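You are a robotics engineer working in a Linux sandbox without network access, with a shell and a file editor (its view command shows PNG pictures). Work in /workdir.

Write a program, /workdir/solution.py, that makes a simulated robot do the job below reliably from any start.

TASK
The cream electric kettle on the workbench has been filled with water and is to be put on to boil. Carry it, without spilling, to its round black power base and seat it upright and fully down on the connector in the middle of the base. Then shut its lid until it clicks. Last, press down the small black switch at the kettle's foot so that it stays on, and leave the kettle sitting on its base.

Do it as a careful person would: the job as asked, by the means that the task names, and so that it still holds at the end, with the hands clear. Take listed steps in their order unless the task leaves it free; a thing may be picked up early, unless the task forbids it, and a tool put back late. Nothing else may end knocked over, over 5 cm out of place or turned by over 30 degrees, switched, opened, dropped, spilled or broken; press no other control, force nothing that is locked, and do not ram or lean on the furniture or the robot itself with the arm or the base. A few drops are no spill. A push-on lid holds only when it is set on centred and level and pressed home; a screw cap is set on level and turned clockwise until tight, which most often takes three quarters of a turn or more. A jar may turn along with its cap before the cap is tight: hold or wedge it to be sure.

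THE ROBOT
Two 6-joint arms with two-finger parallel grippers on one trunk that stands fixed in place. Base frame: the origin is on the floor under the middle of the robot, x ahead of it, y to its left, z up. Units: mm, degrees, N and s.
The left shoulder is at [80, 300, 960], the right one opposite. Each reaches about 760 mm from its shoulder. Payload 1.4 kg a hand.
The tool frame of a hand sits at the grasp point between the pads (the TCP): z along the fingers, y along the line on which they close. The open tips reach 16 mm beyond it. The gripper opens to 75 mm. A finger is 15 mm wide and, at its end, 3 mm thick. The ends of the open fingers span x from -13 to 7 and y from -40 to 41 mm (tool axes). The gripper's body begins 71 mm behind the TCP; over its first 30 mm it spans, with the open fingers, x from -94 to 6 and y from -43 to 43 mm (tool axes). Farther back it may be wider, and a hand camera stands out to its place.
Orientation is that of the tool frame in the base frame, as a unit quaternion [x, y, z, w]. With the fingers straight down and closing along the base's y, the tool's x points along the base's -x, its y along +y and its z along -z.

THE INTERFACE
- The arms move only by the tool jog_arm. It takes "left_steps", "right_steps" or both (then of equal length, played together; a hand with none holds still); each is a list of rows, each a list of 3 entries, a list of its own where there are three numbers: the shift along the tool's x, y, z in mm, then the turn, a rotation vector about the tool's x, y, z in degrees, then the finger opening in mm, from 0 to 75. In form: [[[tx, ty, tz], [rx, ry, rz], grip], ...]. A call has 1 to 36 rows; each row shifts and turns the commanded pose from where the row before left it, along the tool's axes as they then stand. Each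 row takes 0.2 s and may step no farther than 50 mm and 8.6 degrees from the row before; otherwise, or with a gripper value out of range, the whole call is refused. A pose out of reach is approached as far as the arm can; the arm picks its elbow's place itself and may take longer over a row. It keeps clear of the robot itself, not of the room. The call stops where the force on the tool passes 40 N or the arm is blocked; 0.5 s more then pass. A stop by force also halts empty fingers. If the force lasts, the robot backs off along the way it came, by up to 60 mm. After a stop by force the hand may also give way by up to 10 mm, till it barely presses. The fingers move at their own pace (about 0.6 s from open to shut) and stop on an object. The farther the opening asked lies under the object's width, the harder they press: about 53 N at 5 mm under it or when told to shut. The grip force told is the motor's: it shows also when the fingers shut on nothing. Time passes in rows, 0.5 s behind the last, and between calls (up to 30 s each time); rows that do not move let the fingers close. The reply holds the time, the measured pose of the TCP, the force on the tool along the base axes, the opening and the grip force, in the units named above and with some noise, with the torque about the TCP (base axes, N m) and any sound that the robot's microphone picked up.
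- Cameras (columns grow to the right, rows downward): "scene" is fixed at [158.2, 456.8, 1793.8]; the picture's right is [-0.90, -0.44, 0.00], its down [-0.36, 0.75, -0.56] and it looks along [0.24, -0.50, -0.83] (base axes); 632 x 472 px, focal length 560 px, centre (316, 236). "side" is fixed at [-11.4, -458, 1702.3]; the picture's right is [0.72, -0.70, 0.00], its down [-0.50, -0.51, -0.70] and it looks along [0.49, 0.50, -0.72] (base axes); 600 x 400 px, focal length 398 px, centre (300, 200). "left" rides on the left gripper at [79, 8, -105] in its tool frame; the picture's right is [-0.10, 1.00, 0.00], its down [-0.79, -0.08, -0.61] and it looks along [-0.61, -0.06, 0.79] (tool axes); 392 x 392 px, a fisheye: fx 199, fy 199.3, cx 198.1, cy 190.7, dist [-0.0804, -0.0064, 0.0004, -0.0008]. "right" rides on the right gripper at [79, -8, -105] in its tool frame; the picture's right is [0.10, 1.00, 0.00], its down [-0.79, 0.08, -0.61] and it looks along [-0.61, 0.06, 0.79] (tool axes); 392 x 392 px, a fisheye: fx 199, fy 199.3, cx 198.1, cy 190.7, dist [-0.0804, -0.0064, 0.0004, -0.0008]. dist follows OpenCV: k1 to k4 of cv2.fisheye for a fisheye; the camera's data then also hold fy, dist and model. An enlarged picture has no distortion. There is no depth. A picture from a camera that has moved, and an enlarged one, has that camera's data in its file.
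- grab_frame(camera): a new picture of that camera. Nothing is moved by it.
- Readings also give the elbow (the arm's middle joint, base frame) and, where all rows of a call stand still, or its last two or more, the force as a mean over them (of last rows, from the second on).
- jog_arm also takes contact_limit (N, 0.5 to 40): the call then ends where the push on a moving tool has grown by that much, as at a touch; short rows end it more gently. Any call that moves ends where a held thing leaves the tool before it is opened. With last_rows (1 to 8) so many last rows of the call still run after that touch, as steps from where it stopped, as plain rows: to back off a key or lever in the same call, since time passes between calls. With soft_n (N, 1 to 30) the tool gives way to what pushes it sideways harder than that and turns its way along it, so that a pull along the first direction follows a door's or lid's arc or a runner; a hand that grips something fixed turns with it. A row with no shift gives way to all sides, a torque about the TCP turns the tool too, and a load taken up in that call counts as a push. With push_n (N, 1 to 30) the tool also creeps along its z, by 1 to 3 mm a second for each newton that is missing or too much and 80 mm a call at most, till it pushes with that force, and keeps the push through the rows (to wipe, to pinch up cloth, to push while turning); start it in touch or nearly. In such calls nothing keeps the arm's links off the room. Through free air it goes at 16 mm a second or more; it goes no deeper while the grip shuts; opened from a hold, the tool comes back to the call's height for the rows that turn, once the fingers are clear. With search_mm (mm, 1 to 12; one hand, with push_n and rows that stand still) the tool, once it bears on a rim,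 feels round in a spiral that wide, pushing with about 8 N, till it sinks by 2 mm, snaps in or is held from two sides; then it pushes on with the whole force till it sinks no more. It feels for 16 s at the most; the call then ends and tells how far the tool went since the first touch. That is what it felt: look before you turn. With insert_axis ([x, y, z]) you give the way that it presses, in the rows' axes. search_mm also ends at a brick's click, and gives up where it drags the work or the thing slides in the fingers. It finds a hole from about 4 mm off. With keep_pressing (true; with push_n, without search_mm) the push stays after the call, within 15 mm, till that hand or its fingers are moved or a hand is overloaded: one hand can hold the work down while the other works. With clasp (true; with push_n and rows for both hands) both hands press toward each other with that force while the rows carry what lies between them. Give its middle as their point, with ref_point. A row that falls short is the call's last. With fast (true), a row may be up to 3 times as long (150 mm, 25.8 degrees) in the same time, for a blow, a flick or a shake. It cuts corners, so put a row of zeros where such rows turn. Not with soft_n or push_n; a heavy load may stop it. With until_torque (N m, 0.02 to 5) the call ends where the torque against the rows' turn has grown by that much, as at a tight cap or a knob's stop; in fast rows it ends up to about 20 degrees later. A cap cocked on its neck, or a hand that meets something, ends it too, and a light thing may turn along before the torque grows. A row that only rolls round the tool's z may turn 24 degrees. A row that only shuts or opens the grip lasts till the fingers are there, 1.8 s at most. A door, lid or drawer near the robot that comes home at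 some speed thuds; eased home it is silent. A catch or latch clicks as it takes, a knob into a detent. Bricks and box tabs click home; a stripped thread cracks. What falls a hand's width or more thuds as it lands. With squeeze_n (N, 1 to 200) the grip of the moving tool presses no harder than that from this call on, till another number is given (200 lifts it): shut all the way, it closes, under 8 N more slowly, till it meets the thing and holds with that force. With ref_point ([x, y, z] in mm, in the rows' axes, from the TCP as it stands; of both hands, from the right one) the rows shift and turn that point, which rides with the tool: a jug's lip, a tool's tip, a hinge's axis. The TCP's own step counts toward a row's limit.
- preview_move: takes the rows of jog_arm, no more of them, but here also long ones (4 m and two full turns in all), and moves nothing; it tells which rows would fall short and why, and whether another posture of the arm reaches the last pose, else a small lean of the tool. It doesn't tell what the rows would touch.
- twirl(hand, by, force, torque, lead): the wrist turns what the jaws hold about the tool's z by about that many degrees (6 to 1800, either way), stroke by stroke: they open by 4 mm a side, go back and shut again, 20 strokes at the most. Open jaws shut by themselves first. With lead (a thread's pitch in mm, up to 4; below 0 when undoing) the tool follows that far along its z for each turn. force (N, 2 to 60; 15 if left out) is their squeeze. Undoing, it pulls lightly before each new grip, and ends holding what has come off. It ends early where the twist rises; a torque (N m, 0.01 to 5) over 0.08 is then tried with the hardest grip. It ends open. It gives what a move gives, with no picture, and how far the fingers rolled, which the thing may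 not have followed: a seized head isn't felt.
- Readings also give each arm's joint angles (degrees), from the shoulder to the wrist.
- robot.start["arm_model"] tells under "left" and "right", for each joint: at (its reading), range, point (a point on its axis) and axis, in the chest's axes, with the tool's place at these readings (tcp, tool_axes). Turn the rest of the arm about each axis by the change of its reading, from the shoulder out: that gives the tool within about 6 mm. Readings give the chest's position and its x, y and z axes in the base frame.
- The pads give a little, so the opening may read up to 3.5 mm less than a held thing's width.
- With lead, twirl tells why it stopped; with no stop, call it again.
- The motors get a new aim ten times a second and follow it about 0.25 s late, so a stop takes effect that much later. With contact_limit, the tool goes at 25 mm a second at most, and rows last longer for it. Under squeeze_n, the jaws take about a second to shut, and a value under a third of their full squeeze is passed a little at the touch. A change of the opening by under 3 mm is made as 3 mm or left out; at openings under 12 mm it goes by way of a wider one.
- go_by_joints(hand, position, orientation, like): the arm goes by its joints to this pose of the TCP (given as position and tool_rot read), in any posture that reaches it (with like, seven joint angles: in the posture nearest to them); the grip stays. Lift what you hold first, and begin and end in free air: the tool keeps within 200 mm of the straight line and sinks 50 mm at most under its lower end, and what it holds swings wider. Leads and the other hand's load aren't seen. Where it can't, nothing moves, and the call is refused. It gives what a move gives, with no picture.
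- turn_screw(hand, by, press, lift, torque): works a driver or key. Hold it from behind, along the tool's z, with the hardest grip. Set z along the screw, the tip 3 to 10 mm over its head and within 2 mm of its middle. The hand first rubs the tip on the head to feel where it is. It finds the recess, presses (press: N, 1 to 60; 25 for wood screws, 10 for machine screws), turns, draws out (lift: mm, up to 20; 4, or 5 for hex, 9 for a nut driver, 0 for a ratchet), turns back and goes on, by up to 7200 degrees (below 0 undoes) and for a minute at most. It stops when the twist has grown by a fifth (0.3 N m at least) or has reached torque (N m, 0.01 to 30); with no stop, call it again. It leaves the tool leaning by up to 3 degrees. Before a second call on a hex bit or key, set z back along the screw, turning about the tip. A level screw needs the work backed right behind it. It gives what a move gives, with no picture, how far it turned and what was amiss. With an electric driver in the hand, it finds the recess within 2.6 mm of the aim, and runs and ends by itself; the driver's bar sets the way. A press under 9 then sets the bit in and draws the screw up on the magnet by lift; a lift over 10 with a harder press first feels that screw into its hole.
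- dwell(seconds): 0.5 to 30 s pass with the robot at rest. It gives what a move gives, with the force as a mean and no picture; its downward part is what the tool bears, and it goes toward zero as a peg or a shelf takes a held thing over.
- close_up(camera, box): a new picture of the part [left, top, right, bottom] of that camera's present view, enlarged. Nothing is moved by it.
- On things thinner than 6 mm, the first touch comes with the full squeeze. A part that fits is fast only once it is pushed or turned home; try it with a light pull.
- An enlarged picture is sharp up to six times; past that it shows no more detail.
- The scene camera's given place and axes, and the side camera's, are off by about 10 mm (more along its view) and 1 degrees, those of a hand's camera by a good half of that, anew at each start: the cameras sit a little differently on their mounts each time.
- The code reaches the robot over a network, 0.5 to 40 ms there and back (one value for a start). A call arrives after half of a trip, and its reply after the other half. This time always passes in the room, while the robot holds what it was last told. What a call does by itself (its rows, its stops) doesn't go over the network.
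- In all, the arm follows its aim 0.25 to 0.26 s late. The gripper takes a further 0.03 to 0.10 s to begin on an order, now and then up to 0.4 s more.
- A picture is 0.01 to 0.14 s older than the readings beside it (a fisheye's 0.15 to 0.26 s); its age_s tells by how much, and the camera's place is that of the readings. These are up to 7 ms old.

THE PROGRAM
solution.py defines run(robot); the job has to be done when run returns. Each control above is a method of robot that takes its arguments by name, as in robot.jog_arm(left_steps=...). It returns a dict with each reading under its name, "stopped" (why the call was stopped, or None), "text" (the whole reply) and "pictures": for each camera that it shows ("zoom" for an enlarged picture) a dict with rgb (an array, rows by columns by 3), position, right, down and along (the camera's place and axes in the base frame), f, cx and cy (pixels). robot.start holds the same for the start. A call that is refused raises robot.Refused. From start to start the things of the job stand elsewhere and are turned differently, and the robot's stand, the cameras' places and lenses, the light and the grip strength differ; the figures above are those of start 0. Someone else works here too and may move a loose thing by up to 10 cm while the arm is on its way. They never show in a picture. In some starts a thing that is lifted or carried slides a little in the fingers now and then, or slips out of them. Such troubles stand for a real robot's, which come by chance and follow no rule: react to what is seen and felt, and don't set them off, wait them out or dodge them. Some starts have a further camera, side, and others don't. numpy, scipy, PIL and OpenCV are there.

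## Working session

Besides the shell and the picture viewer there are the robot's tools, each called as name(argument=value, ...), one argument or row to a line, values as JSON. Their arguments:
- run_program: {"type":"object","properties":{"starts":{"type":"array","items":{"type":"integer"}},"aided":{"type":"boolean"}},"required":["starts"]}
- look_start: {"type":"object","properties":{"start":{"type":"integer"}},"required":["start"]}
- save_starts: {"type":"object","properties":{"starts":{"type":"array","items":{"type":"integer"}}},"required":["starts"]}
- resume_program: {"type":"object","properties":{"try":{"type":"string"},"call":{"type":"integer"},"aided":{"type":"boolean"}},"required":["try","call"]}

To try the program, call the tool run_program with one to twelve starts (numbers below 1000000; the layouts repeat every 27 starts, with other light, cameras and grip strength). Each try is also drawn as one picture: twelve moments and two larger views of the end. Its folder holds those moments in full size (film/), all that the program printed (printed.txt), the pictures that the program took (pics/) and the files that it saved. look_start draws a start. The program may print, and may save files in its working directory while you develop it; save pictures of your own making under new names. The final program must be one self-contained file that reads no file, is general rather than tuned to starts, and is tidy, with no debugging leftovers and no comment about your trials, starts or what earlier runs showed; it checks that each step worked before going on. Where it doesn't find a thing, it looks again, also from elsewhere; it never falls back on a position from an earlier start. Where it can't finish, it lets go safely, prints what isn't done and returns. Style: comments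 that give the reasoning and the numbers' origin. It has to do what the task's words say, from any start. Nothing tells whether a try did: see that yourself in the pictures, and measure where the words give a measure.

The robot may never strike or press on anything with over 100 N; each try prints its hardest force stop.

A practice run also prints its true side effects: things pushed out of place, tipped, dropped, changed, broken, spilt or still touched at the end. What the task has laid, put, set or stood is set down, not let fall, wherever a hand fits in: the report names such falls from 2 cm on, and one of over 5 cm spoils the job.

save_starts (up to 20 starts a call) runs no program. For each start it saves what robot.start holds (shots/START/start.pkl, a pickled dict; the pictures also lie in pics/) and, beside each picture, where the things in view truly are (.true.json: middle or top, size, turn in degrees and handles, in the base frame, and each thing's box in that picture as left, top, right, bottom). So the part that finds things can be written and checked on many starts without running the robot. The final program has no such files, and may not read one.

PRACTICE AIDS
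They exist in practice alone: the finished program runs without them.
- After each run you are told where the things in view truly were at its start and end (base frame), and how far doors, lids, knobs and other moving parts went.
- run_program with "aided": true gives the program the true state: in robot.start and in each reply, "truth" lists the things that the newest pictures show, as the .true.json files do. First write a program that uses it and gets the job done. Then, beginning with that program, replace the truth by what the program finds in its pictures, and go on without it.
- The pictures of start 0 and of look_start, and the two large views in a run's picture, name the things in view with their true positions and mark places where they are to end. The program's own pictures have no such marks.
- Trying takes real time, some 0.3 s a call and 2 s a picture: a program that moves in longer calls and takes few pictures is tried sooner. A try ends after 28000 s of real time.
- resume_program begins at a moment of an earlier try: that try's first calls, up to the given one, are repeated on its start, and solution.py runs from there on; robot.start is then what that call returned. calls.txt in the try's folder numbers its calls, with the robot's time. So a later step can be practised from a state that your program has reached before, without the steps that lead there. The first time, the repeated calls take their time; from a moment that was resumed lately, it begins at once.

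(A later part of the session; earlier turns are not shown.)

run_program(
  starts=[1,2,32,14,16,20],
  aided=true,
)

```text
start 1: the program ran to its end; ended at 557 s after 662 calls; force stops 0; side effects: none; picture: runs/018_start1/film.png
truly, at the start (base frame, mm): kettle middle [567.0, -5.0, 951.0], turned 178.0 degrees; kettle base top [597.0, -229.0, 870.0], turned 3.0 degrees; kettle lid middle [545.0, -5.0, 1110.0], turned to 81.9 degrees (shut 0.0, open 82.0); kettle switch middle [546.0, 92.0, 875.0], turned to -0.0 degrees (shut 0.0, open 14.0); plastic sheet middle [482.0, 268.0, 854.0], turned -88.0 degrees; blister mould middle [477.0, 413.0, 857.0], turned -88.0 degrees; kettle base middle [597.0, -229.0, 865.0], turned -177.0 degrees; vacuum former power switch middle [627.0, 364.0, 895.0], turned to -12.0 degrees (shut -12.0, open 12.0); vacuum former vacuum key middle [633.0, 214.0, 895.0], slid to -0.0 (shut 0.0, open 3.0); tea drawer middle [590.0, -338.0, 718.0], slid to 0.0 (shut 0.0, open 330.0); radio middle [583.0, -468.0, 949.0], turned -88.0 degrees; scenery drawer middle [569.0, 192.0, 718.0], slid to 0.0 (shut 0.0, open 330.0); radio volume knob middle [533.0, -522.0, 909.0], turned to 0.0 degrees (shut 0.0, open 270.0); filament spool middle [480.0, 579.0, 886.0], turned 122.0 degrees; radio tuning knob middle [535.0, -569.0, 909.0], turned to 0.0 degrees (shut 0.0, open 270.0); vacuum former middle [742.0, 278.0, 899.0], turned -88.0 degrees
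truly, at the end (base frame, mm): kettle middle [560.0, -14.0, 951.0], turned 116.0 degrees; kettle base top [597.0, -229.0, 870.0], turned 3.0 degrees; kettle lid middle [572.0, -40.0, 1055.0], turned to 2.9 degrees (shut 0.0, open 82.0); kettle switch middle [636.0, 50.0, 875.0], turned to 0.0 degrees (shut 0.0, open 14.0); plastic sheet middle [482.0, 268.0, 854.0], turned -88.0 degrees; blister mould middle [477.0, 413.0, 857.0], turned -88.0 degrees; radio middle [583.0, -468.0, 949.0], turned -88.0 degrees; radio volume knob middle [533.0, -522.0, 909.0], turned to 0.0 degrees (shut 0.0, open 270.0); kettle base middle [597.0, -229.0, 865.0], turned -177.0 degrees; vacuum former power switch middle [627.0, 364.0, 895.0], turned to -12.0 degrees (shut -12.0, open 12.0); filament spool middle [480.0, 579.0, 886.0], turned 122.0 degrees; vacuum former vacuum key middle [633.0, 214.0, 895.0], slid to -0.0 (shut 0.0, open 3.0)
truly, parts that move: kettle lid turns from 0 (shut) to 82 (open) degrees: 81.9 at the start, 2.9 to 81.9 on the way, 2.9 at the end; kettle switch turns from 0 (shut) to 14 (open) degrees: -0 at the start, -0 to -0 on the way, 0 at the end; vacuum former power switch turns from -12 (shut) to 12 (open) degrees: -12 at the start, -12 to -12 on the way, -12 at the end; vacuum former vacuum key slides from 0 (shut) to 3 (open) mm: -0 at the start, -0 to -0 on the way, -0 at the end; tea drawer slides from 0 (shut) to 330 (open) mm: 0 at the start, 0 to 0 on the way, 0 at the end; scenery drawer slides from 0 (shut) to 330 (open) mm: 0 at the start, 0 to 0 on the way, 0 at the end; radio volume knob turns from 0 (shut) to 270 (open) degrees: 0 at the start, 0 to 0 on the way, 0 at the end; radio tuning knob turns from 0 (shut) to 270 (open) degrees: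 0 at the start, 0 to 0 on the way, 0 at the end
Setback: the kettle has slid in the fingers
Setback: the kettle has slipped out of the fingers
Setback: the kettle has slipped out of the fingers
Setback: the kettle has slipped out of the fingers
Setback: the kettle has slipped out of the fingers
Setback: the kettle has slipped out of the fingers
Setback: the kettle has slipped out of the fingers
Setback: the kettle has slipped out of the fingers
Setback: the kettle has slipped out of the fingers
Setback: the kettle has slipped out of the fingers
Not done: seating the kettle on its base, shutting the lid, switching the kettle on

start 2: the program ran to its end; ended at 148 s after 133 calls; force stops 0; side effects: none; picture: runs/018_start2/film.png
truly, at the start (base frame, mm): kettle middle [636.0, 106.0, 951.0], turned -93.0 degrees; kettle base top [655.0, -137.0, 869.0], turned 98.0 degrees; kettle lid middle [635.0, 84.0, 1109.0], turned to 81.9 degrees (shut 0.0, open 82.0); kettle switch middle [538.0, 88.0, 875.0], turned to -0.0 degrees (shut 0.0, open 14.0); plastic sheet middle [585.0, 351.0, 854.0], turned -93.0 degrees; radio volume knob middle [558.0, -441.0, 908.0], turned to 0.0 degrees (shut 0.0, open 270.0); radio middle [613.0, -392.0, 949.0], turned -93.0 degrees; radio tuning knob middle [555.0, -488.0, 908.0], turned to 0.0 degrees (shut 0.0, open 270.0); blister mould middle [594.0, 496.0, 856.0], turned -93.0 degrees; tea drawer middle [632.0, -263.0, 717.0], slid to 0.0 (shut 0.0, open 330.0); kettle base middle [655.0, -137.0, 864.0], turned -82.0 degrees; scenery drawer middle [664.0, 266.0, 717.0], slid to 0.0 (shut 0.0, open 330.0); vacuum former vacuum key middle [730.0, 282.0, 895.0], slid to -0.0 (shut 0.0, open 3.0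); vacuum former power switch middle [738.0, 432.0, 894.0], turned to -12.0 degrees (shut -12.0, open 12.0); battery charger volts knob middle [771.0, -319.0, 931.0], turned to 0.0 degrees (shut 0.0, open 270.0); battery charger power button middle [777.0, -315.0, 883.0], slid to -0.0 (shut 0.0, open 2.0)
truly, at the end (base frame, mm): kettle middle [623.0, -141.0, 967.0], turned -175.0 degrees; kettle base top [655.0, -137.0, 869.0], turned 98.0 degrees; kettle lid middle [651.0, -139.0, 1067.0], turned to -0.0 degrees (shut 0.0, open 82.0); kettle switch middle [592.0, -47.0, 881.0], turned to 14.0 degrees (shut 0.0, open 14.0); radio volume knob middle [558.0, -441.0, 908.0], turned to 0.0 degrees (shut 0.0, open 270.0); radio middle [613.0, -392.0, 949.0], turned -93.0 degrees; plastic sheet middle [585.0, 351.0, 854.0], turned -93.0 degrees; radio tuning knob middle [555.0, -488.0, 908.0], turned to 0.0 degrees (shut 0.0, open 270.0)
truly, parts that move: kettle lid turns from 0 (shut) to 82 (open) degrees: 81.9 at the start, -0 to 81.9 on the way, -0 at the end; kettle switch turns from 0 (shut) to 14 (open) degrees: -0 at the start, -0 to 14 on the way, 14 at the end; radio volume knob turns from 0 (shut) to 270 (open) degrees: 0 at the start, 0 to 0 on the way, 0 at the end; radio tuning knob turns from 0 (shut) to 270 (open) degrees: 0 at the start, 0 to 0 on the way, 0 at the end; tea drawer slides from 0 (shut) to 330 (open) mm: 0 at the start, 0 to 0 on the way, 0 at the end; scenery drawer slides from 0 (shut) to 330 (open) mm: 0 at the start, 0 to 0 on the way, 0 at the end; vacuum former vacuum key slides from 0 (shut) to 3 (open) mm: -0 at the start, -0 to -0 on the way, -0 at the end; vacuum former power switch turns from -12 (shut) to 12 (open) degrees: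 -12 at the start, -12 to -12 on the way, -12 at the end
The kettle sits on its base, shut and switched on.

start 32: the program ran to its end; ended at 135 s after 119 calls; force stops 0; side effects: none; picture: runs/018_start32/film.png
truly, at the start (base frame, mm): kettle middle [504.0, 143.0, 963.0], turned -177.0 degrees; kettle base top [610.0, -71.0, 882.0], turned -105.0 degrees; kettle lid middle [482.0, 141.0, 1121.0], turned to 81.9 degrees (shut 0.0, open 82.0); kettle switch middle [475.0, 238.0, 887.0], turned to -0.0 degrees (shut 0.0, open 14.0); plastic sheet middle [456.0, 362.0, 866.0], turned -84.0 degrees; radio volume knob middle [563.0, -423.0, 921.0], turned to 0.0 degrees (shut 0.0, open 270.0); blister mould middle [440.0, 506.0, 869.0], turned -84.0 degrees; scenery drawer middle [548.0, 291.0, 730.0], slid to 0.0 (shut 0.0, open 330.0); radio middle [609.0, -366.0, 961.0], turned -84.0 degrees; radio tuning knob middle [568.0, -470.0, 921.0], turned to 0.0 degrees (shut 0.0, open 270.0); vacuum former power switch middle [593.0, 467.0, 907.0], turned to -12.0 degrees (shut -12.0, open 12.0); tea drawer middle [606.0, -235.0, 730.0], slid to 0.0 (shut 0.0, open 330.0); kettle base middle [610.0, -71.0, 877.0], turned 75.0 degrees; vacuum former middle [714.0, 390.0, 911.0], turned -84.0 degrees; vacuum former lid middle [727.0, 391.0, 977.0], turned to -0.0 degrees (shut 0.0, open 100.0); battery charger volts knob middle [752.0, -267.0, 943.0], turned to 0.0 degrees (shut 0.0, open 270.0)
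truly, at the end (base frame, mm): kettle middle [583.0, -56.0, 979.0], turned 150.0 degrees; kettle base top [610.0, -71.0, 882.0], turned -105.0 degrees; kettle lid middle [607.0, -71.0, 1080.0], turned to -0.0 degrees (shut 0.0, open 82.0); kettle switch middle [610.0, 38.0, 894.0], turned to 14.0 degrees (shut 0.0, open 14.0); plastic sheet middle [456.0, 362.0, 866.0], turned -84.0 degrees; radio middle [609.0, -366.0, 961.0], turned -84.0 degrees; radio volume knob middle [563.0, -423.0, 921.0], turned to 0.0 degrees (shut 0.0, open 270.0); vacuum former vacuum key middle [610.0, 318.0, 907.0], slid to -0.0 (shut 0.0, open 3.0); radio tuning knob middle [568.0, -470.0, 921.0], turned to 0.0 degrees (shut 0.0, open 270.0); blister mould middle [440.0, 506.0, 869.0], turned -84.0 degrees; vacuum former power switch middle [593.0, 467.0, 907.0], turned to -12.0 degrees (shut -12.0, open 12.0)
truly, parts that move: kettle lid turns from 0 (shut) to 82 (open) degrees: 81.9 at the start, -0 to 81.9 on the way, -0 at the end; kettle switch turns from 0 (shut) to 14 (open) degrees: -0 at the start, -0 to 14 on the way, 14 at the end; radio volume knob turns from 0 (shut) to 270 (open) degrees: 0 at the start, 0 to 0 on the way, 0 at the end; scenery drawer slides from 0 (shut) to 330 (open) mm: 0 at the start, 0 to 0 on the way, 0 at the end; radio tuning knob turns from 0 (shut) to 270 (open) degrees: 0 at the start, 0 to 0 on the way, 0 at the end; vacuum former power switch turns from -12 (shut) to 12 (open) degrees: -12 at the start, -12 to -12 on the way, -12 at the end; tea drawer slides from 0 (shut) to 330 (open) mm: 0 at the start, 0 to 0 on the way, 0 at the end; vacuum former lid turns from 0 (shut) to 100 (open) degrees: -0 at the start, -0 to -0 on the way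, -0 at the end
The kettle sits on its base, shut and switched on.

start 14: the program ran to its end; ended at 147 s after 123 calls; force stops 0; side effects: none; picture: runs/018_start14/film.png
truly, at the start (base frame, mm): kettle middle [455.0, 119.0, 948.0], turned 179.0 degrees; kettle base top [613.0, -96.0, 867.0], turned -70.0 degrees; kettle lid middle [433.0, 119.0, 1107.0], turned to 81.9 degrees (shut 0.0, open 82.0); kettle switch middle [433.0, 216.0, 873.0], turned to -0.0 degrees (shut 0.0, open 14.0); plastic sheet middle [444.0, 368.0, 852.0], turned -85.0 degrees; radio volume knob middle [536.0, -419.0, 906.0], turned to 0.0 degrees (shut 0.0, open 270.0); radio middle [582.0, -363.0, 947.0], turned -85.0 degrees; blister mould middle [431.0, 512.0, 854.0], turned -85.0 degrees; scenery drawer middle [534.0, 296.0, 715.0], slid to 0.0 (shut 0.0, open 330.0); radio tuning knob middle [540.0, -466.0, 906.0], turned to 0.0 degrees (shut 0.0, open 270.0); vacuum former power switch middle [583.0, 471.0, 892.0], turned to -12.0 degrees (shut -12.0, open 12.0); tea drawer middle [583.0, -232.0, 715.0], slid to 0.0 (shut 0.0, open 330.0); kettle base middle [613.0, -96.0, 862.0], turned 110.0 degrees; vacuum former middle [703.0, 391.0, 897.0], turned -85.0 degrees; battery charger volts knob middle [728.0, -267.0, 929.0], turned to 0.0 degrees (shut 0.0, open 270.0); vacuum former lid middle [715.0, 392.0, 963.0], turned to -0.0 degrees (shut 0.0, open 100.0)
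truly, at the end (base frame, mm): kettle middle [584.0, -82.0, 964.0], turned 149.0 degrees; kettle base top [613.0, -96.0, 867.0], turned -70.0 degrees; kettle lid middle [608.0, -96.0, 1065.0], turned to -0.0 degrees (shut 0.0, open 82.0); kettle switch middle [612.0, 13.0, 879.0], turned to 14.0 degrees (shut 0.0, open 14.0); radio middle [582.0, -363.0, 947.0], turned -85.0 degrees; plastic sheet middle [444.0, 368.0, 852.0], turned -85.0 degrees; radio volume knob middle [536.0, -419.0, 906.0], turned to 0.0 degrees (shut 0.0, open 270.0); radio tuning knob middle [540.0, -466.0, 906.0], turned to 0.0 degrees (shut 0.0, open 270.0); vacuum former vacuum key middle [597.0, 321.0, 892.0], slid to -0.0 (shut 0.0, open 3.0); blister mould middle [431.0, 512.0, 854.0], turned -85.0 degrees; vacuum former power switch middle [583.0, 471.0, 892.0], turned to -12.0 degrees (shut -12.0, open 12.0)
truly, parts that move: kettle lid turns from 0 (shut) to 82 (open) degrees: 81.9 at the start, -0 to 81.9 on the way, -0 at the end; kettle switch turns from 0 (shut) to 14 (open) degrees: -0 at the start, -0 to 14 on the way, 14 at the end; radio volume knob turns from 0 (shut) to 270 (open) degrees: 0 at the start, 0 to 0 on the way, 0 at the end; scenery drawer slides from 0 (shut) to 330 (open) mm: 0 at the start, 0 to 0 on the way, 0 at the end; radio tuning knob turns from 0 (shut) to 270 (open) degrees: 0 at the start, 0 to 0 on the way, 0 at the end; vacuum former power switch turns from -12 (shut) to 12 (open) degrees: -12 at the start, -12 to -12 on the way, -12 at the end; tea drawer slides from 0 (shut) to 330 (open) mm: 0 at the start, 0 to 0 on the way, 0 at the end; battery charger volts knob turns from 0 (shut) to 270 (open) degrees: 0 at the start, 0 to 0 on the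 way, 0 at the end
The kettle sits on its base, shut and switched on.

start 16: the program ran to its end; ended at 125 s after 107 calls; force stops 0; side effects: none; picture: runs/018_start16/film.png
truly, at the start (base frame, mm): kettle middle [592.0, 130.0, 965.0], turned -159.0 degrees; kettle base top [647.0, -75.0, 884.0], turned 95.0 degrees; kettle lid middle [572.0, 122.0, 1123.0], turned to 81.9 degrees (shut 0.0, open 82.0); kettle switch middle [535.0, 212.0, 889.0], turned to -0.0 degrees (shut 0.0, open 14.0); plastic sheet middle [499.0, 383.0, 868.0], turned -85.0 degrees; radio volume knob middle [592.0, -403.0, 923.0], turned to 0.0 degrees (shut 0.0, open 270.0); radio tuning knob middle [596.0, -450.0, 923.0], turned to 0.0 degrees (shut 0.0, open 270.0); radio middle [638.0, -347.0, 963.0], turned -85.0 degrees; blister mould middle [486.0, 528.0, 871.0], turned -85.0 degrees; tea drawer middle [638.0, -216.0, 732.0], slid to 0.0 (shut 0.0, open 330.0); scenery drawer middle [589.0, 311.0, 732.0], slid to 0.0 (shut 0.0, open 330.0); kettle base middle [647.0, -75.0, 879.0], turned -85.0 degrees; vacuum former power switch middle [638.0, 486.0, 909.0], turned to -12.0 degrees (shut -12.0, open 12.0); battery charger volts knob middle [784.0, -251.0, 945.0], turned to 0.0 degrees (shut 0.0, open 270.0); battery charger amps knob middle [791.0, -335.0, 945.0], turned to 0.0 degrees (shut 0.0, open 270.0); filament spool middle [481.0, 693.0, 900.0], turned 125.0 degrees
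truly, at the end (base frame, mm): kettle middle [616.0, -78.0, 981.0], turned -175.0 degrees; kettle base top [647.0, -75.0, 884.0], turned 95.0 degrees; kettle lid middle [644.0, -76.0, 1082.0], turned to -0.0 degrees (shut 0.0, open 82.0); kettle switch middle [584.0, 15.0, 896.0], turned to 14.0 degrees (shut 0.0, open 14.0); plastic sheet middle [499.0, 383.0, 868.0], turned -85.0 degrees; radio volume knob middle [592.0, -403.0, 923.0], turned to 0.0 degrees (shut 0.0, open 270.0); radio middle [638.0, -347.0, 963.0], turned -85.0 degrees; radio tuning knob middle [596.0, -450.0, 923.0], turned to 0.0 degrees (shut 0.0, open 270.0); vacuum former vacuum key middle [652.0, 337.0, 909.0], slid to -0.0 (shut 0.0, open 3.0); blister mould middle [486.0, 528.0, 871.0], turned -85.0 degrees
truly, parts that move: kettle lid turns from 0 (shut) to 82 (open) degrees: 81.9 at the start, -0 to 81.9 on the way, -0 at the end; kettle switch turns from 0 (shut) to 14 (open) degrees: -0 at the start, -0 to 14 on the way, 14 at the end; radio volume knob turns from 0 (shut) to 270 (open) degrees: 0 at the start, 0 to 0 on the way, 0 at the end; radio tuning knob turns from 0 (shut) to 270 (open) degrees: 0 at the start, 0 to 0 on the way, 0 at the end; tea drawer slides from 0 (shut) to 330 (open) mm: 0 at the start, 0 to 0 on the way, 0 at the end; scenery drawer slides from 0 (shut) to 330 (open) mm: 0 at the start, 0 to 0 on the way, 0 at the end; vacuum former power switch turns from -12 (shut) to 12 (open) degrees: -12 at the start, -12 to -12 on the way, -12 at the end; battery charger volts knob turns from 0 (shut) to 270 (open) degrees: 0 at the start, 0 to 0 on the way, 0 at the end
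The kettle sits on its base, shut and switched on.

start 20: the program ran to its end; ended at 143 s after 124 calls; force stops 0; side effects: none; picture: runs/018_start20/film.png
truly, at the start (base frame, mm): kettle middle [544.0, 72.0, 950.0], turned -152.0 degrees; kettle base top [592.0, -146.0, 869.0], turned 94.0 degrees; kettle lid middle [525.0, 61.0, 1108.0], turned to 81.9 degrees (shut 0.0, open 82.0); kettle switch middle [477.0, 145.0, 874.0], turned to -0.0 degrees (shut 0.0, open 14.0); plastic sheet middle [456.0, 316.0, 853.0], turned -86.0 degrees; blister mould middle [447.0, 460.0, 856.0], turned -86.0 degrees; radio volume knob middle [529.0, -473.0, 908.0], turned to 0.0 degrees (shut 0.0, open 270.0); radio middle [577.0, -418.0, 948.0], turned -86.0 degrees; vacuum former power switch middle [598.0, 415.0, 894.0], turned to -12.0 degrees (shut -12.0, open 12.0); scenery drawer middle [545.0, 241.0, 717.0], slid to 0.0 (shut 0.0, open 330.0); kettle base middle [592.0, -146.0, 864.0], turned -86.0 degrees; tea drawer middle [580.0, -288.0, 717.0], slid to 0.0 (shut 0.0, open 330.0); radio tuning knob middle [532.0, -520.0, 908.0], turned to 0.0 degrees (shut 0.0, open 270.0); vacuum former middle [716.0, 333.0, 898.0], turned -86.0 degrees; filament spool middle [446.0, 626.0, 885.0], turned 124.0 degrees; battery charger volts knob middle [725.0, -326.0, 930.0], turned to 0.0 degrees (shut 0.0, open 270.0)
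truly, at the end (base frame, mm): kettle middle [560.0, -148.0, 966.0], turned -175.0 degrees; kettle base top [592.0, -146.0, 869.0], turned 94.0 degrees; kettle lid middle [588.0, -146.0, 1067.0], turned to -0.0 degrees (shut 0.0, open 82.0); kettle switch middle [528.0, -55.0, 881.0], turned to 14.0 degrees (shut 0.0, open 14.0); plastic sheet middle [456.0, 316.0, 853.0], turned -86.0 degrees; radio middle [577.0, -418.0, 948.0], turned -86.0 degrees; radio volume knob middle [529.0, -473.0, 908.0], turned to 0.0 degrees (shut 0.0, open 270.0); blister mould middle [447.0, 460.0, 856.0], turned -86.0 degrees; vacuum former vacuum key middle [608.0, 266.0, 894.0], slid to -0.0 (shut 0.0, open 3.0); radio tuning knob middle [532.0, -520.0, 908.0], turned to 0.0 degrees (shut 0.0, open 270.0); vacuum former power switch middle [598.0, 415.0, 894.0], turned to -12.0 degrees (shut -12.0, open 12.0); kettle base middle [592.0, -146.0, 864.0], turned -86.0 degrees
truly, parts that move: kettle lid turns from 0 (shut) to 82 (open) degrees: 81.9 at the start, -0 to 81.9 on the way, -0 at the end; kettle switch turns from 0 (shut) to 14 (open) degrees: -0 at the start, -0 to 14 on the way, 14 at the end; radio volume knob turns from 0 (shut) to 270 (open) degrees: 0 at the start, 0 to 0 on the way, 0 at the end; vacuum former power switch turns from -12 (shut) to 12 (open) degrees: -12 at the start, -12 to -12 on the way, -12 at the end; scenery drawer slides from 0 (shut) to 330 (open) mm: 0 at the start, 0 to 0 on the way, 0 at the end; tea drawer slides from 0 (shut) to 330 (open) mm: 0 at the start, 0 to 0 on the way, 0 at the end; radio tuning knob turns from 0 (shut) to 270 (open) degrees: 0 at the start, 0 to 0 on the way, 0 at the end; battery charger volts knob turns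 from 0 (shut) to 270 (open) degrees: 0 at the start, 0 to 0 on the way, 0 at the end
The kettle sits on its base, shut and switched on.
```

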